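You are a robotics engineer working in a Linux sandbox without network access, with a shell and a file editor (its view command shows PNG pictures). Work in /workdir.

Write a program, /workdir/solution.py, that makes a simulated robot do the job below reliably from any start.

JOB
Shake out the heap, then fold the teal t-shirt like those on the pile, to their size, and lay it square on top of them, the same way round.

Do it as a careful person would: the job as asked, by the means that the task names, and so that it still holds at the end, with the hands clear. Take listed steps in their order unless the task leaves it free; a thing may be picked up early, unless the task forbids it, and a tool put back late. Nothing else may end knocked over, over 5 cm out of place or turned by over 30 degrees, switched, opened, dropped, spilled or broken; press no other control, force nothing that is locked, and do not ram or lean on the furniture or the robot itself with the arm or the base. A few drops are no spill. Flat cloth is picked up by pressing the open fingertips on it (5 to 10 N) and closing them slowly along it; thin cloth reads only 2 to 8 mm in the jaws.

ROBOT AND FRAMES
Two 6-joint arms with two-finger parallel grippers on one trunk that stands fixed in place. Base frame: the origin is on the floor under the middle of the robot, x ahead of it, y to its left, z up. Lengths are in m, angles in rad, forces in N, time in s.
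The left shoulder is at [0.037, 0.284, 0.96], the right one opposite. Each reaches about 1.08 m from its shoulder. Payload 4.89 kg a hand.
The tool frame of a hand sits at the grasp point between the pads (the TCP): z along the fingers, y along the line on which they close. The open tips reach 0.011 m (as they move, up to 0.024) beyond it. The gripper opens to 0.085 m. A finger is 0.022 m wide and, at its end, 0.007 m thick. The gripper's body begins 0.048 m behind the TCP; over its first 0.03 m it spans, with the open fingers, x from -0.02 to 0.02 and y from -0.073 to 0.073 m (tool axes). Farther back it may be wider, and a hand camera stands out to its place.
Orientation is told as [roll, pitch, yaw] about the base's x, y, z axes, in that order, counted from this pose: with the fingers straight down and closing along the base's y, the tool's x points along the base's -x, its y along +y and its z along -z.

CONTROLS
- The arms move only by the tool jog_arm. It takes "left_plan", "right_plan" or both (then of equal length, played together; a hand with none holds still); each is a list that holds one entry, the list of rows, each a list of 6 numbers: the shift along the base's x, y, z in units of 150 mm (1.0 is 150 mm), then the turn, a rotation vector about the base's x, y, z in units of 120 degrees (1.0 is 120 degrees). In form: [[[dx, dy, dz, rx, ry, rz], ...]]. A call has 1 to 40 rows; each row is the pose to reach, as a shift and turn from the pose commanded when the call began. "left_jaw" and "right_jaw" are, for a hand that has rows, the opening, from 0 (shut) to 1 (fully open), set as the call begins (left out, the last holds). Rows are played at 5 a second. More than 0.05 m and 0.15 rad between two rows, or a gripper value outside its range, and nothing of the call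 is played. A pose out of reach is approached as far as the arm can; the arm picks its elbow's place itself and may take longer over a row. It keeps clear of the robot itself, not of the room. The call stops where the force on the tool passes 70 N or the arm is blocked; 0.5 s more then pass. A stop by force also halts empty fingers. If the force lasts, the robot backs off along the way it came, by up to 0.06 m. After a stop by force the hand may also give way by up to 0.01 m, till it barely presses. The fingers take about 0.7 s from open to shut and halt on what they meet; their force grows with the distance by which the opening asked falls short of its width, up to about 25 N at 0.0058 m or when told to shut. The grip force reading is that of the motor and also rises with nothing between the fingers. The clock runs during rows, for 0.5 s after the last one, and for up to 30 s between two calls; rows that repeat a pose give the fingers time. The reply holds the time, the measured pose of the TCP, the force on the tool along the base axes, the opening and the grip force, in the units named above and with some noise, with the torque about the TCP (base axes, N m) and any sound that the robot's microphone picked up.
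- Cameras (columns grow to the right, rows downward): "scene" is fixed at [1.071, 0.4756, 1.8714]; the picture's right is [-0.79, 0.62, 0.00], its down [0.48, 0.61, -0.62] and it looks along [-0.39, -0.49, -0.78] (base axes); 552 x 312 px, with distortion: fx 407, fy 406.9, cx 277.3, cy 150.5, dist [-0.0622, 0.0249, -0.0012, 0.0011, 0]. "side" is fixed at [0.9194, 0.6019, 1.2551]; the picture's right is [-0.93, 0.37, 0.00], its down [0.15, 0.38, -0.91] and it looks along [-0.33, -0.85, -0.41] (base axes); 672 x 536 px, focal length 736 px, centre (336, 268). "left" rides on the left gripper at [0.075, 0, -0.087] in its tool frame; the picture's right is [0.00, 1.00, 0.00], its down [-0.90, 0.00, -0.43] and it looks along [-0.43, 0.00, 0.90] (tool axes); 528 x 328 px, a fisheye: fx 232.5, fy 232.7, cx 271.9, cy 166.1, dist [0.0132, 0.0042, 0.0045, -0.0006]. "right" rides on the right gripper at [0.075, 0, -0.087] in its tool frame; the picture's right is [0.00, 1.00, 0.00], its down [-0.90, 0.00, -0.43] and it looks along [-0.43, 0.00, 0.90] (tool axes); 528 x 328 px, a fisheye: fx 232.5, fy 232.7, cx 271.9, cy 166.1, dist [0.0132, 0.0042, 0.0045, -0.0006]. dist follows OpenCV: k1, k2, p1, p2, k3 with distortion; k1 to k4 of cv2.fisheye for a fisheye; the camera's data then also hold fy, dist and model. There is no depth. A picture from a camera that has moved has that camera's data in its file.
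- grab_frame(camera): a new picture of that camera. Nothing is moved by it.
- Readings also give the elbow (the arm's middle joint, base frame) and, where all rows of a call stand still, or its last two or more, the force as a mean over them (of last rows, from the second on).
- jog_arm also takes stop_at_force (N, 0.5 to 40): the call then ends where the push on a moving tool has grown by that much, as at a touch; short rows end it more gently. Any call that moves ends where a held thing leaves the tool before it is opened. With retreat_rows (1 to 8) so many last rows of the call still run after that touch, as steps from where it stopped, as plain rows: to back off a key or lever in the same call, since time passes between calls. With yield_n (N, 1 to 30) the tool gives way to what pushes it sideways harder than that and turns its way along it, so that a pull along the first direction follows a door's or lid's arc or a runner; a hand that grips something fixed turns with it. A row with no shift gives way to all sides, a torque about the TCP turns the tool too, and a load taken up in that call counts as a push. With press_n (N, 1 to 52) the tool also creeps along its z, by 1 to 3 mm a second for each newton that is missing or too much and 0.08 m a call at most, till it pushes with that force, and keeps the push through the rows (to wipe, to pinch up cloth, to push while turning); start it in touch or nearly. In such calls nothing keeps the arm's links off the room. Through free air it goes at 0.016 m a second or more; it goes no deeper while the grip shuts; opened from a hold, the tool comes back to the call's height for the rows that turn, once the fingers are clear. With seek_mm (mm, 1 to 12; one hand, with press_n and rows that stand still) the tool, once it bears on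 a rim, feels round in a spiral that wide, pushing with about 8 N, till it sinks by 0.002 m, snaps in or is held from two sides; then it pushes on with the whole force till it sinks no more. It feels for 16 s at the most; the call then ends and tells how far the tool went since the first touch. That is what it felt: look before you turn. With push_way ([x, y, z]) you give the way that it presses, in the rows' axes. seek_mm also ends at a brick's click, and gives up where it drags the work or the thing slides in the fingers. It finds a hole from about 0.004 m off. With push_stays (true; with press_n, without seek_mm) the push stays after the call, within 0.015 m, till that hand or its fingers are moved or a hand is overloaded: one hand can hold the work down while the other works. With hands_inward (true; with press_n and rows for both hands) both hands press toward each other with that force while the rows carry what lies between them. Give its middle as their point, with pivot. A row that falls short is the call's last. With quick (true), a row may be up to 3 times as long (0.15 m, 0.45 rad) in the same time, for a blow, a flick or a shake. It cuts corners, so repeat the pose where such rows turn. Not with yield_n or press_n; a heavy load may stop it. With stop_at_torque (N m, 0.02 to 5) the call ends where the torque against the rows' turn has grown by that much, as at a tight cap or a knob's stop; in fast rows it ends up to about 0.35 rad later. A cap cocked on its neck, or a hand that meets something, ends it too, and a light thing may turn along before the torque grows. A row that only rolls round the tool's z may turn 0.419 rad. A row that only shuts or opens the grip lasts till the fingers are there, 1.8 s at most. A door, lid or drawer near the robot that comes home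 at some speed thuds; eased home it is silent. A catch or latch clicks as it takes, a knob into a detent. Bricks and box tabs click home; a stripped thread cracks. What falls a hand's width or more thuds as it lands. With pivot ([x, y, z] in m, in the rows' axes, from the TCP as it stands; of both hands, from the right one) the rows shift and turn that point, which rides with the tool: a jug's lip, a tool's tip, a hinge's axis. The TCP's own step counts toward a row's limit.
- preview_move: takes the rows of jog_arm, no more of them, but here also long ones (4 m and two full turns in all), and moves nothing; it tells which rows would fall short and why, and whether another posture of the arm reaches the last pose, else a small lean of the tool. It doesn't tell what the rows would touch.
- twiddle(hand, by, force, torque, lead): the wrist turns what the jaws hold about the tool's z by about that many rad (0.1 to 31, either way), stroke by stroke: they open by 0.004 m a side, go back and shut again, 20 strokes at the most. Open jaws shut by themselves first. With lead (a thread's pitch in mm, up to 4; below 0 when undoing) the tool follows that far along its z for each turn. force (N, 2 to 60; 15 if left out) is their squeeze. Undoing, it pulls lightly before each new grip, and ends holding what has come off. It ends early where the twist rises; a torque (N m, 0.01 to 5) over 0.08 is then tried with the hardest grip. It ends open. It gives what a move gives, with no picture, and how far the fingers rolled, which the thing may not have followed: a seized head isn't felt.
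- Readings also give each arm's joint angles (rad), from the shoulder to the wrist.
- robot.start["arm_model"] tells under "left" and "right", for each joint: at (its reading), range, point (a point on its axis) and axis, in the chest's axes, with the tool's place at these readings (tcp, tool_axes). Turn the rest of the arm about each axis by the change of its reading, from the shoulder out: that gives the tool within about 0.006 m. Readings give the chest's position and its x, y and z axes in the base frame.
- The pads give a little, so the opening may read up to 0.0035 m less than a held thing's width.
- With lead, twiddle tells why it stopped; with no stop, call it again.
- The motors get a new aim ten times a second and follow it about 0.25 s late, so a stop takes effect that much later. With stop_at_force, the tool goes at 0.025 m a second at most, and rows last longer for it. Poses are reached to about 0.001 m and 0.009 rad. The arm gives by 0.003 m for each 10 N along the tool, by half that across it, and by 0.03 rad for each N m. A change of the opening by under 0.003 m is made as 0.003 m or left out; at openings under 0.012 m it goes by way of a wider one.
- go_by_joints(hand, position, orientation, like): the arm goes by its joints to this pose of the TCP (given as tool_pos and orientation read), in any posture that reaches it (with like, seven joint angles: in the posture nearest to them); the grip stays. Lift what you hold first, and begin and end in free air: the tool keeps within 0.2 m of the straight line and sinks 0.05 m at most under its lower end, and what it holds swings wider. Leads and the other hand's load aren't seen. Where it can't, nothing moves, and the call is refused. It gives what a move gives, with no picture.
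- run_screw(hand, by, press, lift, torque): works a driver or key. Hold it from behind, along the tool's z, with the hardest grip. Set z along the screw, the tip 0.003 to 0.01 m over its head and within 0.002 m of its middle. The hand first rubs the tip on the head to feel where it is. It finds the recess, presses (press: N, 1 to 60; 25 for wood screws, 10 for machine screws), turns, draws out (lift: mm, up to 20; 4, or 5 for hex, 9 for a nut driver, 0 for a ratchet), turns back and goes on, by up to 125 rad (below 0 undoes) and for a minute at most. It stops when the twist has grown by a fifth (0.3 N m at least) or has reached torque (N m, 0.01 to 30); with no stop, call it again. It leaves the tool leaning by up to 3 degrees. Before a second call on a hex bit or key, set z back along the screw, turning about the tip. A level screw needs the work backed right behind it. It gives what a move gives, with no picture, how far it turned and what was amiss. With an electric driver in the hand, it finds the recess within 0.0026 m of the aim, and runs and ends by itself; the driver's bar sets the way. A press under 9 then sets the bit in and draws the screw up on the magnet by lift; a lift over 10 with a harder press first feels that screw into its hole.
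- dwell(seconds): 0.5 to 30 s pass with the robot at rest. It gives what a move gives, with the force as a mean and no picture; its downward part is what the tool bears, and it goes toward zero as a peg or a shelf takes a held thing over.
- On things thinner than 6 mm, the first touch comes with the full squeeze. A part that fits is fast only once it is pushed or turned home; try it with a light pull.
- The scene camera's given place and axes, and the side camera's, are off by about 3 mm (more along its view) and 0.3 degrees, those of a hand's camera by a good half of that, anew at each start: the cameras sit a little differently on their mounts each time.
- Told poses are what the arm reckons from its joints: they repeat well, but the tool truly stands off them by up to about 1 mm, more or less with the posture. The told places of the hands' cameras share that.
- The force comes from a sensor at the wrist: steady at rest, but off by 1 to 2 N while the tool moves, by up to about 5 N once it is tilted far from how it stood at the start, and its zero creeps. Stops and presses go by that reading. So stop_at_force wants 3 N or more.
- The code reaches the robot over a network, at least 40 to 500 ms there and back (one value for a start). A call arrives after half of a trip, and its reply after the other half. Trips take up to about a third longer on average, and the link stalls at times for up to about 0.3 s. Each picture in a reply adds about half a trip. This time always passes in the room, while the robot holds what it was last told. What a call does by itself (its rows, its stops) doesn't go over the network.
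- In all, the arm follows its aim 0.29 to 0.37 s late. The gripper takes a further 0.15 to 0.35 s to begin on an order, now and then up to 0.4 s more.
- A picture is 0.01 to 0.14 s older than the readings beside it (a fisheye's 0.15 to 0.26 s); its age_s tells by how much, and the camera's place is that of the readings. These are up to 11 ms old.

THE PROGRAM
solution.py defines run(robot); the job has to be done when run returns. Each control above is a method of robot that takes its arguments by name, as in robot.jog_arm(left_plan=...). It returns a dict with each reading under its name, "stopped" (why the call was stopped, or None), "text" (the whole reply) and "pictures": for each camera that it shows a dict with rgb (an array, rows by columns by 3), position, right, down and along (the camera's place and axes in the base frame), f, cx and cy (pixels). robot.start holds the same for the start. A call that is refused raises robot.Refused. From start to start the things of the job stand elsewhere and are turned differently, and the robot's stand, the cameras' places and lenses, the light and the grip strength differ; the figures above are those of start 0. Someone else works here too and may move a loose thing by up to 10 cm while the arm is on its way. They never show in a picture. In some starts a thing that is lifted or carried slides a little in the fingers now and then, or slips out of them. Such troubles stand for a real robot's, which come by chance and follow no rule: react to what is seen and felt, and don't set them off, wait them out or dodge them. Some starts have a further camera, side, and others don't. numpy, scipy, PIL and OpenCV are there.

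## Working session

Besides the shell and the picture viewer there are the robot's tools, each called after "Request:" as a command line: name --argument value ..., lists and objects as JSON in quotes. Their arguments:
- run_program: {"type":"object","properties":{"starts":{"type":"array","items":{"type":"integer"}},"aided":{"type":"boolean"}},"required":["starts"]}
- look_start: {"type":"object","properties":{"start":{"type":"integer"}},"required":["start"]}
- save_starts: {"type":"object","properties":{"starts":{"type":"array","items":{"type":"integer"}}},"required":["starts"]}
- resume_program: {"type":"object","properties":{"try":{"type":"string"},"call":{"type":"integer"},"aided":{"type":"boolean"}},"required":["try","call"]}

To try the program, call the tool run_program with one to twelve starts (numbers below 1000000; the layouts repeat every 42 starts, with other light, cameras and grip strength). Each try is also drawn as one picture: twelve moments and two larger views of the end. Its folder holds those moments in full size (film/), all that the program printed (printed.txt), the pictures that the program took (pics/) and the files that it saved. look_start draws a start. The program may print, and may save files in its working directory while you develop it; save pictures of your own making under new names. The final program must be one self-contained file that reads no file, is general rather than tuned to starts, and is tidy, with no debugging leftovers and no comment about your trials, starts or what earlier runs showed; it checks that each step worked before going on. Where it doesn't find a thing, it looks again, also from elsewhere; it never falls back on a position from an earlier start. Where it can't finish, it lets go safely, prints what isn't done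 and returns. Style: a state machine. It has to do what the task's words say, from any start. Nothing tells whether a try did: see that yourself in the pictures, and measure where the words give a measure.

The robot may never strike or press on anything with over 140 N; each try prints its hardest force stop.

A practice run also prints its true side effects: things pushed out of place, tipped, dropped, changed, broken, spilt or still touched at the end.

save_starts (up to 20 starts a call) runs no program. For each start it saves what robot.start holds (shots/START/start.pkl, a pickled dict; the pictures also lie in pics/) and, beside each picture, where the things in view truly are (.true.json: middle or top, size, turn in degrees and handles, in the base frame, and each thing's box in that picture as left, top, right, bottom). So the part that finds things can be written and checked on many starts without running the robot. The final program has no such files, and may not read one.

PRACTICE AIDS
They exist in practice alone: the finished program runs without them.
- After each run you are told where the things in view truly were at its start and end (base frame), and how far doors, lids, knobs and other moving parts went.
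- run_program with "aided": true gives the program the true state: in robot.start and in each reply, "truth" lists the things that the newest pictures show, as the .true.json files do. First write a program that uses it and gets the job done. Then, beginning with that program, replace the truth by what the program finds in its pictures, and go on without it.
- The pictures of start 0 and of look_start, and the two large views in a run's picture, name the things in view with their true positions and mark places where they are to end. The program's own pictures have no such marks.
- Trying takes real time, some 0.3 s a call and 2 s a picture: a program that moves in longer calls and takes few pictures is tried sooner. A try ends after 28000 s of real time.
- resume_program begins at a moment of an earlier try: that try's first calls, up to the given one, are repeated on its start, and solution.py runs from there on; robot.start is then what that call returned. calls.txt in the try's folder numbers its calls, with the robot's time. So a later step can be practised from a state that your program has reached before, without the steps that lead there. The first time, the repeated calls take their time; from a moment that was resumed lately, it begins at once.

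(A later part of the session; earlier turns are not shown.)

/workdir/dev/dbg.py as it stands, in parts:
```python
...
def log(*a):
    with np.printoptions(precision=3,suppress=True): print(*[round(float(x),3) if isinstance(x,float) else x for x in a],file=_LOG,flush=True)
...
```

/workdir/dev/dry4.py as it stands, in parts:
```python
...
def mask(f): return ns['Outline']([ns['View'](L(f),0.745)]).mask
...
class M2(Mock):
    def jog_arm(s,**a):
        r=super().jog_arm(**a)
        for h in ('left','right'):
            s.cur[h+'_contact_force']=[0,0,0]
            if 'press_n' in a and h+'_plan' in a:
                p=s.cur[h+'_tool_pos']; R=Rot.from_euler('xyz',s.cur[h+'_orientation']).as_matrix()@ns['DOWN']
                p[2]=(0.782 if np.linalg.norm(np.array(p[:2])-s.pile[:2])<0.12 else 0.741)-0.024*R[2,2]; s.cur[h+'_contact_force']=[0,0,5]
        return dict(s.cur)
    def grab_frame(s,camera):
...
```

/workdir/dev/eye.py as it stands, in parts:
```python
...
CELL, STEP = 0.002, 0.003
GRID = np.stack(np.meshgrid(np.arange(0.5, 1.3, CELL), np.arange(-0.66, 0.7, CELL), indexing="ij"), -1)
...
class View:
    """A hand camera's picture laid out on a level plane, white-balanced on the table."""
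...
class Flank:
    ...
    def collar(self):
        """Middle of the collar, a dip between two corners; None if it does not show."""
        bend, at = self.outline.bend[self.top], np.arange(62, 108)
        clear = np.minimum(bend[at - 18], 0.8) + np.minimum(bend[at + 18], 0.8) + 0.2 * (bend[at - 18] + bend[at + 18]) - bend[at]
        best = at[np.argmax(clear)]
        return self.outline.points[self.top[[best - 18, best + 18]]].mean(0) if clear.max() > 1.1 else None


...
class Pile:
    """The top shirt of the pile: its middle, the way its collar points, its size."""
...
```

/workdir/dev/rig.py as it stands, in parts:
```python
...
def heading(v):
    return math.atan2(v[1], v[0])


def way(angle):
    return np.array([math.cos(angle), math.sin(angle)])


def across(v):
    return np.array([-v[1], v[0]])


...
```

View /workdir/view/t.png

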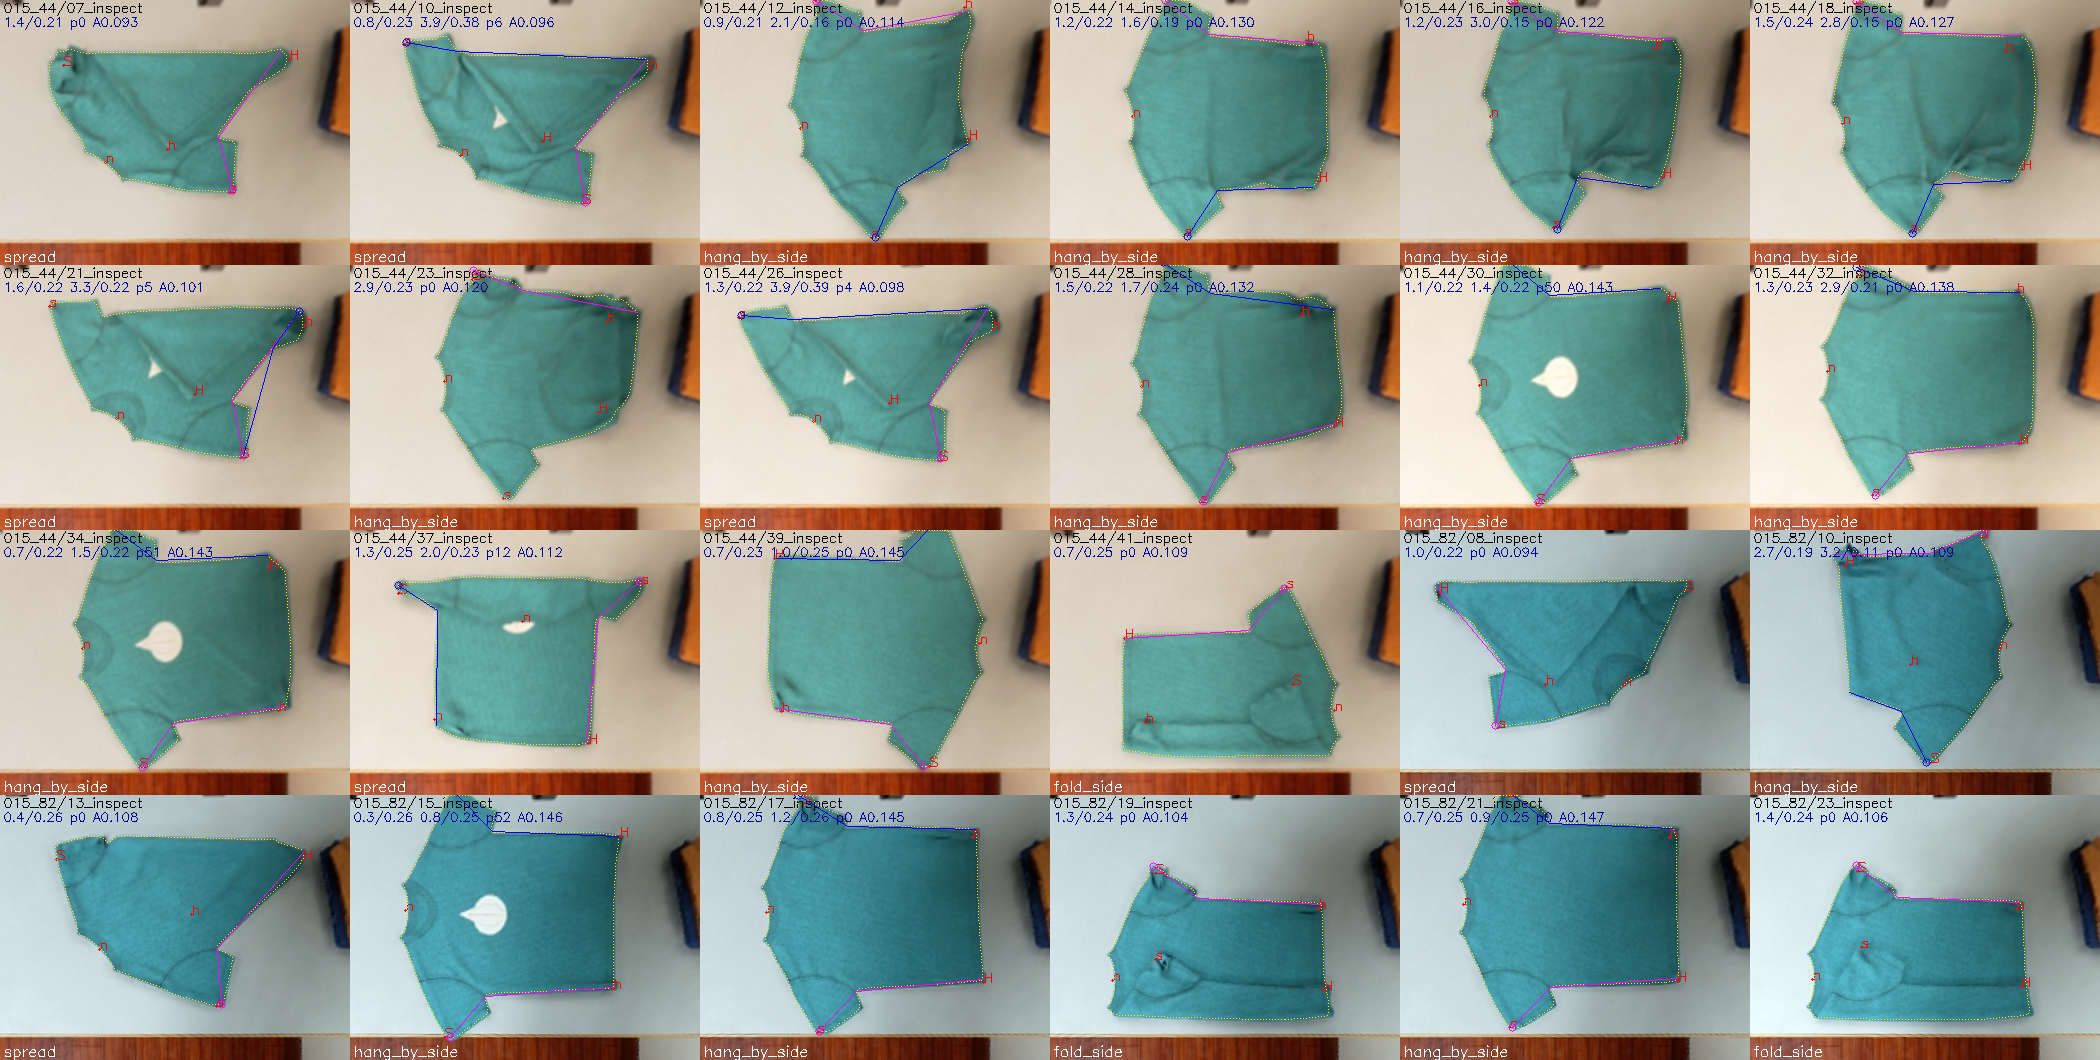

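```bash
cd /workdir; cp dev/job.py dev/job_015.py; cp dev/eye.py dev/eye_015.py; cat > dev/fo.py <<'E'
exec(open('dev/xs.py').read().split("rows=[]")[0])
PATCH = GRID[:161, :161] - GRID[80, 80]
def sample(mask, origin, places):
    i, j = np.moveaxis(np.round((places - origin) / CELL).astype(int), -1, 0)
    return mask[np.clip(i, 0, mask.shape[0] - 1), np.clip(j, 0, mask.shape[1] - 1)]
def shade(view): return view.rgb / (view.rgb.sum(-1, keepdims=True) + 0.05)
def prep(p,view):
    m=np.zeros(GRID.shape[:2],bool); ij=np.round((p.cells-GRID[0,0])/CELL).astype(int); m[ij[:,0],ij[:,1]]=1
    p.colour=np.median(shade(view)[m],axis=0)
    p.shape=sample(m,GRID[0,0],p.centre+PATCH@np.array([p.collar,across(p.collar)]))
def follow(p,view,lam,lar):
    alike=np.linalg.norm(shade(view)-p.colour,axis=-1)<0.5*np.linalg.norm(p.colour-1/3)
    covered=cv2.dilate(binary_fill_holes(view.teal).astype(np.uint8),np.ones((5,5)))>0
    ev=np.where(alike,1,np.where(covered|view.coloured,0,-1)).astype(np.float32)*view.clear
    fits=[]
    for spin in np.linspace(-0.2,0.2,21):
        c=way(heading(p.collar)+spin)
        st=sample(p.shape,PATCH[0,0],PATCH@np.array([c,across(c)]).T).astype(np.float32)
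        sc=cv2.filter2D(ev,-1,st)-lam*np.linalg.norm(GRID-p.centre,axis=-1)-lar*abs(spin)
        k=np.argmax(sc); fits.append((sc.flat[k],GRID.reshape(-1,2)[k],c))
    return max(fits,key=lambda f:f[0])
for d in [x for a in sys.argv[3:] for x in sorted(glob.glob(f'runs/{a}*'),key=lambda s:(len(s),s))]:
    fs=sorted(glob.glob(d+'/snap_*')); v=[f for f in fs if 'right_verify' in f]
    if not v: continue
    f=[f for f in fs if 'right_place' in f and f<v[0]][-1]; view=View(L(f),0.774); p=Pile(view,0.6)
    if p.collar[0]<0: p.collar=-p.collar
    prep(p,view); c0,h0=p.centre.copy(),heading(p.collar); out=[]
    for f in v:
        s,p.centre,p.collar=follow(p,View(L(f),0.774),float(sys.argv[1]),float(sys.argv[2])); out.append('%d,%d,%d'%(*np.round((p.centre-c0)*1000),round(math.degrees(heading(p.collar)-h0))))
    print(d[5:],' '.join(out))
E
time python3 dev/fo.py 8000 500 014 015
```

```text
014_start0 0,0,0 0,0,0
014_start1 -1,0,0 -1,0,0 -1,0,0
014_start13 1,1,0 1,1,0 1,1,0 1,1,0 1,1,0 1,1,0 1,1,0 1,1,0 1,1,0
014_start16 -1,0,0 -1,0,0 -1,0,0 -1,0,0
014_start17 0,0,0 0,0,0 0,0,0
014_start20 -1,0,0 -1,0,0 -1,0,0 -1,0,0 -1,0,0 -1,0,0 -1,0,0 -1,0,0 -1,0,0
014_start25 -1,0,0 -1,0,0 -1,0,0 -1,0,0 -1,0,0 -1,0,0 -1,0,0 -1,0,0 -1,0,0
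014_start26 1,0,0 -1,0,0
014_start33 -262,283,0 -262,283,0 -262,283,0 -262,283,0
014_start39 -267,266,-5 -267,266,-5 -267,268,-5 -267,268,-5 -267,268,-5 -267,270,-5
014_start40 2,0,0 2,0,0
014_start41 0,0,0 0,0,0 0,0,0 0,0,0 0,0,0 0,0,0 0,0,0 0,0,0 0,0,0
015_start44 1,1,0 -1,1,0 -1,1,0
015_start46 1,0,0 -1,0,1 -1,0,1 -1,0,1 -1,0,1
015_start49 0,0,0 0,0,0
015_start55 1,0,0 1,0,0 1,0,0 1,0,0 1,0,0
015_start58 1,1,0 -1,1,-1 -1,3,0 -1,3,0
015_start59 -1,1,0 -5,-5,-2 -5,-5,-2 -3,-5,-2 -3,-5,-2
015_start62 -1,-1,0 -1,-1,0 -1,-1,0
015_start67 0,-1,0 0,-1,0
015_start75 -267,284,0 -267,284,0 -267,284,0 -267,284,0 -267,284,0
015_start81 -261,278,-1 -261,278,-1 -261,278,-1 -261,278,-1 -261,278,-1 -261,278,-1 -261,278,-1
015_start82 1,-2,1 1,-2,1 1,-2,1 1,-2,1
015_start83 1,0,0 -9,2,-3 -13,-2,-3 -15,-2,-3 -15,-2,-3 -15,-2,-3 -15,-2,-3
real	0m47.695s
user	0m49.843s
sys	0m0.236s
```

Create /workdir/dev/final.py:
```python
"""Shakes out the teal t-shirt, folds it to the size of the pile and lays it square on top.

The job is a state machine (class Job); each state acts, checks the outcome and returns the next state:

    survey -> inspect -> string_out -> spread -> inspect        shake the heap open
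                      -> hang_by_side -> inspect                 till it lies flat, back up
                      -> fold_side (twice) -> fold_in_half -> place -> verify <-> tidy
    a setback leads to put_down -> inspect; a badly laid shirt to take_off -> put_down

Lengths are in m, angles in rad, forces in N, places in the base frame. A hand's pose is the point between
its fingertips and a rotation matrix.
"""
import math

import cv2
import numpy as np
from scipy.ndimage import binary_fill_holes, gaussian_filter1d, maximum_filter1d
from scipy.spatial.transform import Rotation as Rot

# The robot.
HANDS = ("left", "right")
SIDE = {"left": 1.0, "right": -1.0}
UP = np.array([0.0, 0.0, 1.0])
DOWN = np.diag([-1.0, 1.0, -1.0])
UPPER_ARM, FOREARM, WRIST_OFFSET, WRIST_LINK, HAND_LENGTH = 0.425, 0.392, 0.134, 0.1, 0.242
TIP = 0.024                 # shut fingertips beyond the TCP
SPARE = 0.012               # reach kept in reserve
WALL_SIDE = -0.505          # no joint goes farther right than this
# Fingertips, knuckles and camera of a half-open hand, from between the fingertips in tool axes.
HAND_CORNERS = np.array([[x, y * side, z] for side in (1, -1) for x, y, z in
                         ((0.011, 0.03, 0), (0.02, 0.07, -0.072), (-0.02, 0.07, -0.072), (0.095, 0.02, -0.105))])

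# Pictures are laid out on this grid; outlines are sampled every STEP.
CELL, STEP = 0.002, 0.003
GRID = np.stack(np.meshgrid(np.arange(0.5, 1.3, CELL), np.arange(-0.66, 0.7, CELL), indexing="ij"), -1)
PATCH = GRID[:161, :161] - GRID[80, 80]

# Half the outline of the flat t-shirt: distance from its middle line, distance down from the collar.
NECK_POINT, SLEEVE_TIP, HEM_CORNER = np.array([0.052, 0.0]), np.array([0.247, 0.098]), np.array([0.157, 0.43])
# Angles at the armpit and at the tip of a sleeve that lies open, and of one doubled along its length.
SLEEVE_ANGLES = ((0.78, 1.27), (1.1, 0.55))

# Least jaw openings that show a hold on any cloth, on the hem's layers, on the layers at the packet's fold.
HOLDING, HEM_HOLDING, FOLD_HOLDING = 0.0012, 0.0035, 0.007
# Those two grips: distance in from the edge, jaw opening.
HEM_DEPTH, HEM_OPENING = 0.018, 0.06
FOLD_DEPTH, FOLD_OPENING = 0.024, 0.068
SPREADING = 0.005           # the packet widens by this when it is carried and smoothed
TUG_INSET, TUG_FORCE = 0.038, 4
PILE_SLIDE = 0.02           # tugs may not push the pile on once it has slid this far

MAX_SETBACKS, MAX_HANGS, MAX_REGRIPS, MAX_TIDYINGS, MAX_SMOOTHINGS, MAX_REFOLDS = 12, 5, 2, 7, 2, 3
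LAST_REFOLD_TIME, TIME_LIMIT = 1400, 2400


class Setback(Exception):
    """A step went wrong; the shirt is put down and looked at again."""


class GiveUp(Exception):
    """The job cannot be finished."""


# Geometry

def unit(v):
    v = np.asarray(v, float)
    return v / (np.linalg.norm(v) + 1e-12)


def heading(v):
    return math.atan2(v[1], v[0])


def way(angle):
    return np.array([math.cos(angle), math.sin(angle)])


def across(v):
    return np.array([-v[1], v[0]])


def frame(ahead):
    """A level direction and the one to its left, as rows."""
    return np.array([ahead, across(ahead)])


def swing(a, b):
    """Angle from one level direction to another."""
    return np.arctan2(a[..., 0] * b[..., 1] - a[..., 1] * b[..., 0], (a * b).sum(-1))


def turn(axis, angle):
    return Rot.from_rotvec(unit(axis) * angle).as_matrix()


def lean(toward, angle):
    """Rotation that swings fingers pointing down toward a level direction."""
    return turn([toward[1], -toward[0], 0.0], angle)


def upright(yaw=0.0):
    return turn(UP, yaw) @ DOWN


def lifted_by(height, tension=0.15):
    """Reach that a dragged cloth loses when its end is held at this height."""
    return math.sqrt(height ** 2 + 2 * height * tension) - tension * math.acosh(1 + height / tension)


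def spaced(line, gap):
    """Evenly spaced points on a polyline and their right-hand normals."""
    run = np.r_[0, np.cumsum(np.linalg.norm(np.diff(line, axis=0), axis=1))]
    at = np.linspace(0, run[-1], max(3, int(run[-1] / gap)) + 1)
    points = np.c_[np.interp(at, run, line[:, 0]), np.interp(at, run, line[:, 1])]
    step = np.diff(points, axis=0)
    step /= np.linalg.norm(step, axis=1, keepdims=True)
    return (points[1:] + points[:-1]) / 2, np.c_[step[:, 1], -step[:, 0]]


# Moving

class Arm:
    """What one arm can reach, and with what lean of its hand."""

    def __init__(self, hand, start):
        self.side = SIDE[hand]
        self.base = np.array(start["chest position"]) + start["arm_model"][hand]["point"][0]

    def joints(self, tip, z):
        """Reach left over, and points on the elbow, wrist and hand, for fingertip places and finger directions."""
        wrist = tip - (HAND_LENGTH + TIP) * z
        d = wrist - self.base
        aside = np.arcsin(np.minimum(1, WRIST_OFFSET / np.hypot(d[..., 0], d[..., 1])))
        head = np.arctan2(d[..., 1], d[..., 0]) + self.side * aside
        ahead = np.stack([np.cos(head), np.sin(head), np.zeros_like(head)], -1)
        normal = np.cross(UP, ahead)
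        link = np.cross(z, normal)
        inner = wrist - WRIST_LINK * link / np.linalg.norm(link, axis=-1, keepdims=True)
        outer = inner + self.side * WRIST_OFFSET * normal
        v = outer - self.base
        span = np.linalg.norm(v, axis=-1)
        bend = np.arccos(np.clip((UPPER_ARM ** 2 + span ** 2 - FOREARM ** 2) / (2 * UPPER_ARM * span), -1, 1))
        rise = (np.arctan2(v[..., 2], (v * ahead).sum(-1)) + bend)[..., None]
        elbow = self.base + UPPER_ARM * (np.cos(rise) * ahead + np.sin(rise) * UP)
        return UPPER_ARM + FOREARM - span, np.stack([elbow, outer, inner, wrist, tip - 0.06 * z], -2)

    def within_reach(self, tips, turns):
        """Leans each pose by as little as keeps the wrist off the right-hand wall and brings it within reach."""
        rolls = np.linspace(0, -0.8, 41)
        zs = np.array([Rot.from_euler("x", roll).apply(turns.as_matrix()[:, :, 2]) for roll in rolls])
        room = self.joints(tips, zs)[1][..., 1].min(-1)
        turns = Rot.from_rotvec(np.outer(rolls[np.argmax(np.minimum(room, WALL_SIDE), axis=0)], [1, 0, 0])) * turns
        axis = np.cross(tips - self.base, UP)
        axis /= np.linalg.norm(axis, axis=1, keepdims=True)
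        z = turns.as_matrix()[:, :, 2]
        angles = np.linspace(0, 1.1, 45)
        zs = np.array([Rot.from_rotvec(axis * angle).apply(z) for angle in angles])
        spare = self.joints(tips, zs)[0]
        spare[1:][zs[1:, :, 2] > -0.35] = -1.0
        return Rot.from_rotvec(axis * angles[np.argmax(np.minimum(spare, SPARE), axis=0), None]) * turns

    def farthest(self, y, z):
        """How far ahead the fingertips can go at this side offset and height."""
        tips = np.array([[x, y, z] for x in np.arange(0.6, 1.2, 0.005)])
        out = (tips - self.base) * [1, 1, 0]
        fingers = math.sin(1.05) * out / np.linalg.norm(out, axis=1, keepdims=True) - math.cos(1.05) * UP
        return tips[self.joints(tips, fingers)[0] > SPARE / 2, 0].max(initial=0.6)

    def skimming(self, tip, R):
        """A fingertip place raised so that no part of the hand, leaning to reach it, is lower."""
        R = self.within_reach(tip[None], Rot.from_matrix(R[None])).as_matrix()[0]
        return tip - min(0, (HAND_CORNERS @ R[2]).min()) * UP

    def pinch_turn(self, tip, closing):
        """Turn that sets the fingertips level on a point, closing about along a line; None if out of reach."""
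        out = unit((tip - self.base)[:2])
        best, least = None, math.inf
        for twist in np.radians([0, 15, -15, 30, -30, 45, -45, 60, -60, 75, -75, 90]):
            toward = way(heading(closing) + twist + math.pi / 2)
            toward = toward if toward @ out > 0 else -toward
            for angle in np.arange(0, 0.75, 0.07):
                cost, R = abs(twist) + 0.8 * angle, lean(toward, angle) @ upright(heading(toward))
                if cost < least and self.joints(tip, R[:, 2])[0] > SPARE + 0.003:
                    best, least = R, cost
        return best


class Rig:
    """Both hands: keeps their commanded poses and turns waypoints into rows."""

    def __init__(self, robot):
        self.robot = robot
        self.last = robot.start
        self.arm = {h: Arm(h, robot.start) for h in HANDS}
        self.tip, self.R = {}, {}
        self.sync(HANDS)

    def measured(self, hand):
        R = Rot.from_euler("xyz", self.last[hand + "_orientation"]).as_matrix() @ DOWN
        return np.array(self.last[hand + "_tool_pos"]) + TIP * R[:, 2], R

    def sync(self, hands):
        for h in hands:
            self.tip[h], self.R[h] = self.measured(h)

    def width(self, hand):
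        return self.last[hand + "_grip_width"]

    def force(self, hand):
        return np.array(self.last[hand + "_contact_force"])

    def picture(self, camera):
        return self.robot.grab_frame(camera=camera)["pictures"][camera]

    def row(self, hand, tip, R):
        """A pose as a shift and turn from the commanded one, in the units of jog_arm."""
        shift = tip - self.tip[hand] - TIP * (R[:, 2] - self.R[hand][:, 2])
        return np.r_[shift / 0.15, Rot.from_matrix(R @ self.R[hand].T).as_rotvec() / math.radians(120)].tolist()

    def play(self, poses, jaw=None, **options):
        """Plays a list of poses for each hand, one to a row; False if the robot stopped short."""
        pressing = "press_n" in options
        for first in range(0, len(next(iter(poses.values()))), 40):
            args = dict(options)
            for h, path in poses.items():
                part = path[first:first + 40]
                args[h + "_plan"] = [[self.row(h, *pose) for pose in part]]
                if jaw and h in jaw:
                    args[h + "_jaw"] = float(np.clip(jaw[h] / 0.085, 0, 1))
                self.tip[h], self.R[h] = part[-1]
            self.last = self.robot.jog_arm(**args)
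            astray = [h for h in poses if np.linalg.norm(self.measured(h)[0] - self.tip[h]) > 0.012]
            self.sync(poses if self.last["stopped"] or pressing else astray)
            if self.last["stopped"] or (astray and not pressing):
                return False
        return True

    def trail(self, hand, points, pieces):
        """Reachable poses along the legs between waypoints, so many pieces to a leg."""
        tips, turns = [self.tip[hand]], [self.R[hand]]
        for tip, R in points:
            tips.append(tips[-1] if tip is None else np.asarray(tip, float))
            turns.append(turns[-1] if R is None else R)
        tips, turns = np.array(tips), Rot.from_matrix(np.array(turns))
        legs = np.repeat(np.arange(len(points)), pieces)
        shares = np.tile(np.linspace(0, 1, pieces + 1)[1:], len(points))
        dense, turned = self.between(tips, turns, legs, shares)
        return np.vstack([tips[:1], dense]), Rot.concatenate([turns[:1], self.arm[hand].within_reach(dense, turned)])

    @staticmethod
    def between(tips, turns, index, share):
        """Poses a share of the way from those at an index to the next."""
        spin = (turns[index + 1] * turns[index].inv()).as_rotvec()
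        return (tips[index] + (tips[index + 1] - tips[index]) * share[:, None],
                Rot.from_rotvec(spin * share[:, None]) * turns[index])

    def route(self, goals, step, spin=0.14, pieces=12):
        """Poses through each hand's waypoints, in step with each other; None in a waypoint keeps the last value."""
        trails = {h: self.trail(h, points, pieces) for h, points in goals.items()}
        effort = 1e-6
        for tips, turns in trails.values():
            shifts = np.linalg.norm(np.diff(tips - TIP * turns.as_matrix()[:, :, 2], axis=0), axis=1)
            effort = np.maximum(effort, np.maximum(shifts / step, (turns[1:] * turns[:-1].inv()).magnitude() / spin))
        clock = np.r_[0, np.cumsum(effort)]
        marks = clock[::pieces]
        ticks = np.concatenate([np.linspace(a, b, math.ceil(b - a - 1e-3) + 1)[1:] for a, b in zip(marks, marks[1:])])
        at = np.interp(ticks if len(ticks) else clock[-1:], clock, np.arange(len(clock)))
        index = np.minimum(at.astype(int), len(clock) - 2)
        poses = {h: self.between(*trail, index, at - index) for h, trail in trails.items()}
        return {h: list(zip(tips, turns.as_matrix())) for h, (tips, turns) in poses.items()}

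    def move(self, goals, jaw=None, step=0.047, hold=0, **options):
        return self.play({h: path + path[-1:] * hold for h, path in self.route(goals, step).items()}, jaw, **options)

    def stand(self, hands, rows, jaw=None, **options):
        return self.play({h: [(self.tip[h], self.R[h])] * rows for h in hands}, jaw, **options)


# Seeing

def largest(mask):
    mask = cv2.morphologyEx(mask.astype(np.uint8), cv2.MORPH_OPEN, np.ones((3, 3), np.uint8))
    count, labels, stats, _ = cv2.connectedComponentsWithStats(mask, connectivity=4)
    return labels == 1 + np.argmax(stats[1:, 4]) if count > 1 else mask > 0


def grown(mask, cells):
    return cv2.dilate(mask.astype(np.uint8), np.ones((2 * cells + 1, 2 * cells + 1))) > 0


def blurred(image, cells):
    return cv2.GaussianBlur(image.astype(np.float32), (0, 0), cells)


def area(mask):
    return mask.sum() * CELL ** 2


def sampled(mask, offsets):
    """A mask's values at offsets from its first cell."""
    index = np.clip(np.round(offsets / CELL).astype(int), 0, np.array(mask.shape) - 1)
    return mask[index[..., 0], index[..., 1]]


class View:
    """A hand camera's picture laid out on a level plane, white-balanced on the table."""

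    def __init__(self, picture, height):
        ray = np.dstack([GRID, np.full(GRID.shape[:2], height)]) - picture["position"]
        x, y, z = (ray @ np.array(picture[axis]) for axis in ("right", "down", "along"))
        off = np.hypot(x, y) + 1e-9
        angle = np.arctan2(off, z)
        scale = angle * np.polyval([*picture["dist"][::-1], 1], angle ** 2) / off
        u, v = picture["f"] * x * scale + picture["cx"], picture["fy"] * y * scale + picture["cy"]
        rows, columns = picture["rgb"].shape[:2]
        self.seen = (angle < 1.05) & (u > 1) & (u < columns - 2) & (v > 1) & (v < rows - 2)
        self.clear = self.seen & (y < 0.1 * z) & (angle < 0.85)     # away from the fingers and the rim
        rgb = cv2.remap(blurred(picture["rgb"], 0.7), u.astype(np.float32), v.astype(np.float32), cv2.INTER_LINEAR)
        near = rgb[self.clear]
        pale = near[np.ptp(near, axis=1) < 0.3 * near.max(1)]
        self.rgb = rgb / np.maximum(np.median(pale if len(pale) > 100 else near, axis=0), 1)
        self.tint = self.rgb / (self.rgb.sum(-1, keepdims=True) + 0.05)
        r, g, b = np.moveaxis(self.rgb, -1, 0)
        self.teal = self.seen & ((g - r) > 0.11 * (g + r + 0.1)) & (g > 0.75 * b) & (g > 0.08)
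        self.coloured = self.seen & (np.ptp(self.rgb, axis=-1) > 0.27 * (self.rgb.max(-1) + 0.1))

    def tinted(self, tint):
        return np.linalg.norm(self.tint - tint, axis=-1) < 0.5 * np.linalg.norm(tint - 1 / 3)

    def others(self, edge):
        """What lies on the table in another colour than the shirt's."""
        return self.coloured & ~grown(self.teal, 2) & (GRID[..., 0] > edge + 0.005)


def table_edge(views):
    """How far ahead the table begins: where its plain top ends toward the robot."""
    marks = sum((v.seen & ~v.teal & (v.coloured | (v.rgb.max(-1) < 0.45))).sum(1) for v in views)
    seen = sum((v.seen & ~v.teal).sum(1) for v in views)
    off = np.flatnonzero((marks > 0.45 * seen) & (seen > 50) & (GRID[:, 0, 0] < 0.75))
    return GRID[off[-1], 0, 0] if len(off) else None


class Outline:
    """The shirt's silhouette, as all the given views agree on it."""

    def __init__(self, views):
        teal = np.any([v.teal for v in views], 0) & ~np.any([v.clear & ~v.teal for v in views], 0)
        self.mask = binary_fill_holes(largest(teal))
        self.area = area(self.mask)
        self.found = self.area > 0.008
        if not self.found:
            return
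        self.cells = GRID[self.mask]
        self.centre = self.cells.mean(0)
        self.emblem = self.mask & ~teal & np.any([v.clear & (v.rgb[..., 0] > 0.6) for v in views], 0)
        rims = cv2.findContours(self.mask.astype(np.uint8), cv2.RETR_EXTERNAL, cv2.CHAIN_APPROX_NONE)[0]
        rim = max(rims, key=len)[:, 0]
        rim = gaussian_filter1d(GRID[rim[:, 1], rim[:, 0]], 1.3, axis=0, mode="wrap")
        if cv2.contourArea(rim.astype(np.float32), True) < 0:
            rim = rim[::-1]
        self.points, self.normals = spaced(np.vstack([rim, rim[:1]]), STEP)
        before, after = self.points - np.roll(self.points, 7, 0), np.roll(self.points, -7, 0) - self.points
        self.bend = swing(before, after)
        self.outward = np.array([unit(unit(a) - unit(b)) for a, b in zip(before, after)])
        self.corners, self.notches = (np.flatnonzero((bend >= maximum_filter1d(bend, 13, mode="wrap")) & (bend > 0.5))
                                      for bend in (self.bend, -self.bend))

    def distances(self, place):
        return np.linalg.norm(self.points - place, axis=1)

    def tip(self, origin, allowed):
        """The allowed point of the outline farthest from a place, and the way it points."""
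        point = self.points[np.argmax(np.where(allowed, self.distances(origin) + 0.012 * self.bend, -1))]
        return point, unit(point - self.cells[np.linalg.norm(self.cells - point, axis=1) < 0.04].mean(0))

    def stretch(self, start, end, sense):
        """Length of the outline between two of its points, going round in one sense."""
        return (sense * (end - start)) % len(self.points) * STEP

    def flanks(self):
        """The flanks that the outline shows, the truest first, one for each armpit."""
        best = []
        for armpit in self.notches:
            fits = [Flank(self, tip, armpit, hem, sense) for sense in (1, -1)
                    for tip in self.corners if 0.06 < self.stretch(tip, armpit, sense) < 0.19
                    for hem in self.corners if 0.1 < self.stretch(armpit, hem, sense) < 0.4]
            best += sorted(fits, key=lambda flank: flank.misfit)[:1]
        return sorted(best, key=lambda flank: flank.misfit)

    def straight_edge(self, normal):
        """The long straight stretch of the outline facing a given way: its normal, offset and length."""
        facing = self.points[self.normals @ normal > 0.85]
        if len(facing) < 10:
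            return normal, (self.points @ normal).max(), 0.0
        normals = np.array([way(heading(normal) + a) for a in np.linspace(-0.3, 0.3, 61)])
        depth = normals @ facing.T
        support = np.exp(-0.5 * ((depth[:, :, None] - depth[:, None]) / 0.005) ** 2).sum(2)
        i, j = np.unravel_index(np.argmax(support), support.shape)
        return normals[i], depth[i, j], STEP * (abs(depth[i] - depth[i, j]) < 0.01).sum()

    def long_axis(self, ahead):
        """The way that the straight sides of a folded shirt run, given roughly."""
        left, right = self.straight_edge(across(ahead)), self.straight_edge(-across(ahead))
        return -across(unit(left[0] * left[2] - right[0] * right[2] + 1e-6 * across(ahead)))


class Flank:
    """One side of the shirt on its outline: sleeve tip, armpit and hem corner."""

    def __init__(self, outline, tip, armpit, hem, sense):
        self.tip, self.armpit, self.hem = outline.points[[tip, armpit, hem]]
        self.tip_way, self.hem_way = outline.outward[[tip, hem]]
        self.outline, self.sense = outline, sense
        self.top = (tip - sense * np.arange(135)) % len(outline.points)
        sleeve, side = self.armpit - self.tip, self.hem - self.armpit
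        self.side = np.linalg.norm(side)
        angles = -sense * np.array([swing(sleeve, side), swing(outline.points[self.top[30]] - self.tip, sleeve)])
        self.misfit = np.linalg.norm([
            min(0, -outline.bend[armpit] - 1.35) / 0.45,
            min(0, outline.bend[tip] - 1.2) / 0.45,
            min(0, outline.bend[hem] - 1.25) / 0.4,
            (outline.stretch(tip, armpit, sense) - 0.127) / 0.027,
            (np.linalg.norm(sleeve) - 0.11) / 0.02,
            (self.side - 0.25) / 0.045,
            (self.side / outline.stretch(armpit, hem, sense) - 1) / 0.09,
            min(np.linalg.norm(angles - usual) for usual in SLEEVE_ANGLES) / 0.33])

    def shoulder(self, steps):
        """The point so many steps up the shoulder from the sleeve's tip, and the way it points."""
        index = self.top[steps]
        return self.outline.points[index], unit(self.tip_way + steps / 5 * self.outline.normals[index])

    def collar(self):
        """Middle of the collar, a dip between two corners; None if it does not show."""
        bend, at = self.outline.bend[self.top], np.arange(62, 108)
        ends = np.array([bend[at - 18], bend[at + 18]])
        clear = (np.minimum(ends, 0.8) + 0.2 * ends).sum(0) - bend[at]
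        best = at[np.argmax(clear)]
        return self.outline.points[self.top[[best - 18, best + 18]]].mean(0) if clear.max() > 1.1 else None


class Block:
    """A folded shirt as a rectangle; `ahead` points to its collar."""

    def __init__(self, outline, ahead):
        self.ahead, self.aside = ahead, across(ahead)
        self.along, self.off = outline.cells @ self.ahead, outline.cells @ self.aside
        self.back, self.front = np.percentile(self.along, [0.3, 99.97])
        self.length = self.front - self.back
        self.sides = np.array([self.sides_at(along) for along in np.linspace(self.back + 0.03, self.front - 0.04, 9)])
        self.right, self.left = np.median(self.sides, axis=0)
        self.width, self.middle = self.left - self.right, (self.left + self.right) / 2
        self.bulge = max(self.off.max() - self.left, self.right - self.off.min())

    def at(self, along, off):
        return along * self.ahead + off * self.aside

    def side_at(self, along, side):
        """Offset of the left (1) or right (-1) edge."""
        return self.sides_at(along)[side > 0]

    def sides_at(self, along):
        gap = abs(self.along - along)
        off = self.off[gap <= max(0.006, gap.min())]
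        return off.min(), off.max()

    def back_at(self, off):
        gap = abs(self.off - off)
        return self.along[gap <= max(0.006, gap.min())].min()


class Pile:
    """The top shirt of the pile: its middle, the way its collar points, its size and shape."""

    def __init__(self, view, edge):
        stack = largest(view.others(edge))
        self.found = area(stack) > 0.015
        if not self.found:
            return
        depth = cv2.distanceTransform(binary_fill_holes(stack).astype(np.uint8), cv2.DIST_L2, 3)
        self.tint = np.median(view.tint[depth > 0.6 * depth.max()], axis=0)
        top = binary_fill_holes(largest(view.tinted(self.tint) & stack))
        self.found = area(top) > 0.012
        if not self.found:
            return
        self.whole = view.clear[grown(top, 2)].all()
        self.cells = GRID[top]
        turns = np.linspace(0, math.pi, 360, endpoint=False)
        sizes = np.ptp(np.percentile(self.cells[::3] @ [np.cos(turns), np.sin(turns)], [1, 99], axis=0), axis=0)
        crosswise = np.roll(sizes, 180)
        axis = way(turns[np.argmin(np.where(sizes > crosswise, sizes * crosswise, np.inf))])
        spans = np.percentile(self.cells @ frame(axis).T, [0.05, 99.95], axis=0)
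        self.length, self.width = spans[1] - spans[0] + 0.006
        self.centre = spans.mean(0) @ frame(axis)
        # The collar is at the end that shows seams.
        light = np.log(view.rgb.sum(-1) + 0.05)
        seams = np.maximum(blurred(light, 4) - blurred(light, 1), 0)[top]
        along, aside = frame(axis) @ (self.cells - self.centre).T / [[self.length], [self.width]]
        zone = (abs(aside) < 0.28) & (abs(along) > 0.15) & (abs(along) < 0.42)
        self.collar = axis * math.copysign(1, np.sum(seams[zone] ** 2 * np.sign(along[zone])))
        self.shape = sampled(top, self.centre + PATCH @ frame(self.collar) - GRID[0, 0])

    def shift_to(self, centre, collar):
        self.cells = centre + (self.cells - self.centre) @ frame(self.collar).T @ frame(collar)
        self.centre, self.collar = centre, collar

    def follow(self, view, edge):
        """Finds the pile under the shirt, from the rim and the bare table that show; tells how far it has slid."""
        hidden = grown(binary_fill_holes(view.teal), 2) | view.coloured
        evidence = np.where(view.tinted(self.tint), 1, np.where(hidden, 0, -1)) * (view.clear & (GRID[..., 0] > edge))
        distance = np.linalg.norm(GRID - self.centre, axis=-1)
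        fits = []
        for spin in np.linspace(-0.2, 0.2, 21):
            collar = way(heading(self.collar) + spin)
            stencil = sampled(self.shape, PATCH @ frame(collar).T - PATCH[0, 0])
            score = cv2.filter2D(evidence.astype(np.float32), -1, stencil.astype(np.float32))
            score = np.where(distance < 0.13, score - 8000 * distance - 500 * abs(spin), -np.inf)
            fits.append((score.max(), GRID.reshape(-1, 2)[np.argmax(score)], collar))
        _, centre, collar = max(fits, key=lambda fit: fit[0])
        slide = centre - self.centre
        self.shift_to(centre, collar)
        return slide


class Laid:
    """The folded shirt on the pile, measured against it."""

    def __init__(self, view, shirt, pile):
        self.shirt, self.pile = shirt, pile
        self.block = Block(shirt, pile.collar)
        self.own = own = Block(shirt, shirt.long_axis(pile.collar))
        offsets = np.percentile((shirt.cells - pile.centre) @ frame(pile.collar).T, [0.05, 99.95], axis=0)
        self.offset = abs(offsets * [[-1], [1]] - [pile.length / 2, pile.width / 2]).max()
        # Creases show as narrow shadows on the chest.
        plain = ~grown(~(shirt.mask & view.teal), 2) & ~grown(shirt.emblem, 4)
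        light = np.log(view.rgb.sum(-1) + 0.02)
        wide, fine = (blurred(light * plain, cells) / (blurred(plain, cells) + 1e-6) for cells in (5, 1))
        along, off = GRID @ own.ahead, abs(GRID @ own.aside - own.middle)
        chest = plain & (along > own.back + 0.018) & (along < own.front - 0.062) & (off < own.width / 2 - 0.015)
        self.shade = np.maximum(wide - fine, 0) * chest
        self.crease = np.percentile(self.shade[chest], 99) if chest.sum() > 200 else math.inf

    def corner_tug(self, end, side, width, least=0.0):
        """Where to press, and how far to draw, to bring a corner onto the pile's."""
        block, centre = self.block, self.pile.centre
        rim = block.side_at(block.front - 0.06 if end > 0 else block.back + 0.045, side)
        off = rim - TUG_INSET * side
        edge = block.front if end > 0 else block.back_at(off)
        short = (block.length + self.pile.length) / 4 - end * (edge - centre @ block.ahead)
        narrow = max(block.width, width) / 2 - side * (rim - centre @ block.aside)
        return (block.at(edge - 0.058 if end > 0 else edge + 0.021, off),
                block.at(end * np.clip(1.15 * short, least, 0.022), side * np.clip(1.15 * narrow, 0, 0.02)))

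    def crease_tugs(self):
        """A tug on either side of the deepest crease, away from it."""
        own = self.own
        spot = GRID.reshape(-1, 2)[np.argmax(blurred(self.shade ** 2, 3))]
        near = np.linalg.norm(GRID - spot, axis=-1) < 0.025
        normal = np.linalg.eigh(np.cov(GRID[near].T, aweights=self.shade[near] ** 2 + 1e-9))[1][:, 0]
        tugs = []
        for out in sorted((normal, -normal), key=lambda out: out @ (self.shirt.centre - self.pile.centre)):
            place = spot + 0.05 * out
            tugs.append((own.at(np.clip(place @ own.ahead, own.back + 0.022, own.front - 0.055),
                                np.clip(place @ own.aside, own.right + 0.026, own.left - 0.026)), 0.014 * out))
        return tugs

    def faults(self):
        """In what the shirt is not yet like those under it."""
        own, pile = self.own, self.pile
        fold = [own.back_at(off) for off in np.linspace(own.right + 0.02, own.left - 0.02, 9)]
        uneven = max(np.ptp(fold), *np.ptp(own.sides, axis=0))
        emblem = GRID[self.shirt.emblem].mean(0) if area(self.shirt.emblem) > 0.003 else None
        front_up = (emblem is not None and abs(emblem @ own.aside - own.middle) < 0.018
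                    and emblem @ own.ahead < own.back + own.length / 2)
        sized = -0.012 < own.length - pile.length < 0.025 and abs(own.width - pile.width) < 0.018
        checks = {
            "its edges are off the pile's": self.offset > 0.018,
            "its size is not the pile's": not sized,
            "it is not square": abs(swing(pile.collar, own.ahead)) > 0.11 or uneven > 0.021,
            "something sticks out": own.bulge > 0.012,
            "it is creased": self.crease > 0.125,
            "its front is not in the middle on top": not front_up}
        return [fault for fault, found in checks.items() if found]


# The job

class Job:
    def __init__(self, robot):
        self.rig = Rig(robot)
        self.table = 0.75           # a guess for the first look, till it is felt
        self.edge = None            # where the table begins
        self.pile = self.pile_top = None
        self.obstacle = None        # the pile's side toward the place of work
        self.slid = np.zeros(2)     # how far the pile has gone along with the tugs
        self.shirt = self.flank = self.crease = self.block = self.free_end = self.tugs = None
        self.held = set()           # the hands that hold the shirt
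        self.released = []          # where they last let go of it
        self.shaken = self.collar_left = False
        self.setbacks = self.stringings = self.hangs = self.regrips = 0
        self.tidyings = self.smoothings = self.refolds = 0

    @property
    def middle(self):
        """The middle line of the place of work: clear of the pile, and with the hem within reach of both hands."""
        if self.obstacle is None:
            return 0.12
        room, least = (0.32, 0.125) if self.collar_left else (0.275, 0.0)
        return float(np.clip(self.obstacle[:, 1].max() + room, least, 0.2))

    @property
    def pile_height(self):
        return self.pile_top - self.table

    # Moving and gripping

    def above(self, xy, height):
        return np.array([xy[0], xy[1], self.table + height])

    def risen(self, hand, height=0.1):
        tip = self.rig.tip[hand]
        return self.above(tip, max(height, tip[2] - self.table)), None

    def shifted(self, hand, shift):
        return self.rig.tip[hand] + shift, None

    def parked(self, hand):
        return self.above([0.62, SIDE[hand] * 0.33 + self.middle / 2], 0.38), upright()

    def check(self, arrived=True):
        if any(self.rig.width(h) < HOLDING for h in self.held):
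            raise Setback("the shirt left the fingers")
        if not arrived:
            raise Setback("a hand stopped short")

    def move(self, goals, jaw=None, **options):
        self.check(self.rig.move(goals, jaw, **options))

    def feel(self, hand, xy, height):
        """Height of the surface under a place, by touch."""
        rig = self.rig
        self.move({hand: [(self.above(xy, height), rig.arm[hand].pinch_turn(self.above(xy, 0), [0, 1]))]}, {hand: 0})
        for _ in range(10):
            rig.stand([hand], 12, press_n=6)
            if rig.force(hand)[2] > 3.5:
                level = rig.tip[hand][2]
                self.move({hand: [self.shifted(hand, 0.08 * UP)]})
                return level + 0.0015
        raise GiveUp("no surface was felt under the hand")

    def pinch(self, grips, opening=0.04, thickness=0.005, park=(), settle=3, force=6):
        """Presses open fingertips on the cloth at each hand's place and turn, and closes them."""
        rig = self.rig
        goals = {h: [self.risen(h, thickness + 0.09), (self.above(xy, thickness + 0.08), R),
                     (self.above(xy, thickness), R)] for h, (xy, R) in grips.items()}
        goals.update({h: [self.risen(h), self.parked(h), self.parked(h)] for h in park})
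        self.move(goals, {h: opening for h in grips})
        rig.stand(grips, settle, press_n=force)
        rig.stand(grips, 1, {h: 0 for h in grips}, press_n=force)
        if any(rig.width(h) < HOLDING for h in grips):
            self.let_go(grips)
            raise Setback("a pinch closed on nothing")
        self.held |= set(grips)

    def let_go(self, hands, opening=0.045):
        self.released = [self.rig.tip[h][:2] for h in hands if h in self.held]
        self.held -= set(hands)
        self.rig.stand(hands, 1, {h: opening for h in hands})

    def regrip(self, least, height):
        """Lets go and looks again if the fingers hold too few layers; tells whether it did."""
        if self.regrips >= MAX_REGRIPS or all(self.rig.width(h) >= least for h in self.held):
            return False
        self.regrips += 1
        self.let_go(HANDS, 0.06)
        self.block = self.look_at_folds(height, self.block.ahead)
        return True

    def gap_to_pile(self, xy):
        gaps = (self.pile.cells if self.obstacle is None else self.obstacle) - xy
        return gaps[np.argmin(np.linalg.norm(gaps, axis=1))]

    def corner_grip(self, hand, corner, out):
        """Place and turn for pinching a corner that points a given way; None if out of reach or too near the pile."""
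        xy = corner - 0.006 * out
        gap = self.gap_to_pile(xy)
        if np.linalg.norm(gap) < 0.032:
            return None
        R = self.rig.arm[hand].pinch_turn(self.above(xy, 0), across(gap) if np.linalg.norm(gap) < 0.058 else out)
        return None if R is None else (xy, R)

    def side_grips(self, flank):
        """The hand for a flank's sleeve, the grips on sleeve and hem, and the sleeve grip's place on the shirt."""
        sleeve_hand, hem_hand = HANDS if flank.tip[1] > flank.hem[1] else HANDS[::-1]
        hem_grip = flank.hem[0] > self.edge - 0.005 and self.corner_grip(hem_hand, flank.hem, flank.hem_way)
        for steps in range(30 if hem_grip else 0):
            corner, out = flank.shoulder(steps)
            sleeve_grip = corner[0] > self.edge - 0.002 and self.corner_grip(sleeve_hand, corner, out)
            if sleeve_grip:
                spot = SLEEVE_TIP + steps * STEP * unit(NECK_POINT - SLEEVE_TIP)
                return sleeve_hand, {sleeve_hand: sleeve_grip, hem_hand: hem_grip}, spot
        return None

    def shake(self, stroke):
        rig = self.rig
        poses = {h: [(rig.tip[h] + np.array(stroke) * k, rig.R[h]) for k in (1, 1, 0, 0) * 2] for h in self.held}
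        self.check(rig.play(poses, quick=True))
        self.shaken = True

    def lay_line(self):
        """Shakes the shirt in the left hand and draws it out along the table; its outline, still held."""
        start = np.array([self.edge + 0.19, max(0.0, self.middle - 0.09)])
        path = [(self.above(start + shift, height), upright())
                for shift, height in (([0, 0], 0.47), ([0.01, 0.19], 0.29), ([0.02, 0.38], 0.13), ([0.02, 0.52], 0.05))]
        watch = [(None, None)] * 3 + [self.viewpoint(self.edge + 0.1, start[1] - 0.03)]
        for _ in range(3):
            self.move({"left": [self.risen("left", 0.15), (self.above(start, 0.6), upright())],
                       "right": [self.parked("right")] * 2})
            self.shake([0, 0, -0.11])
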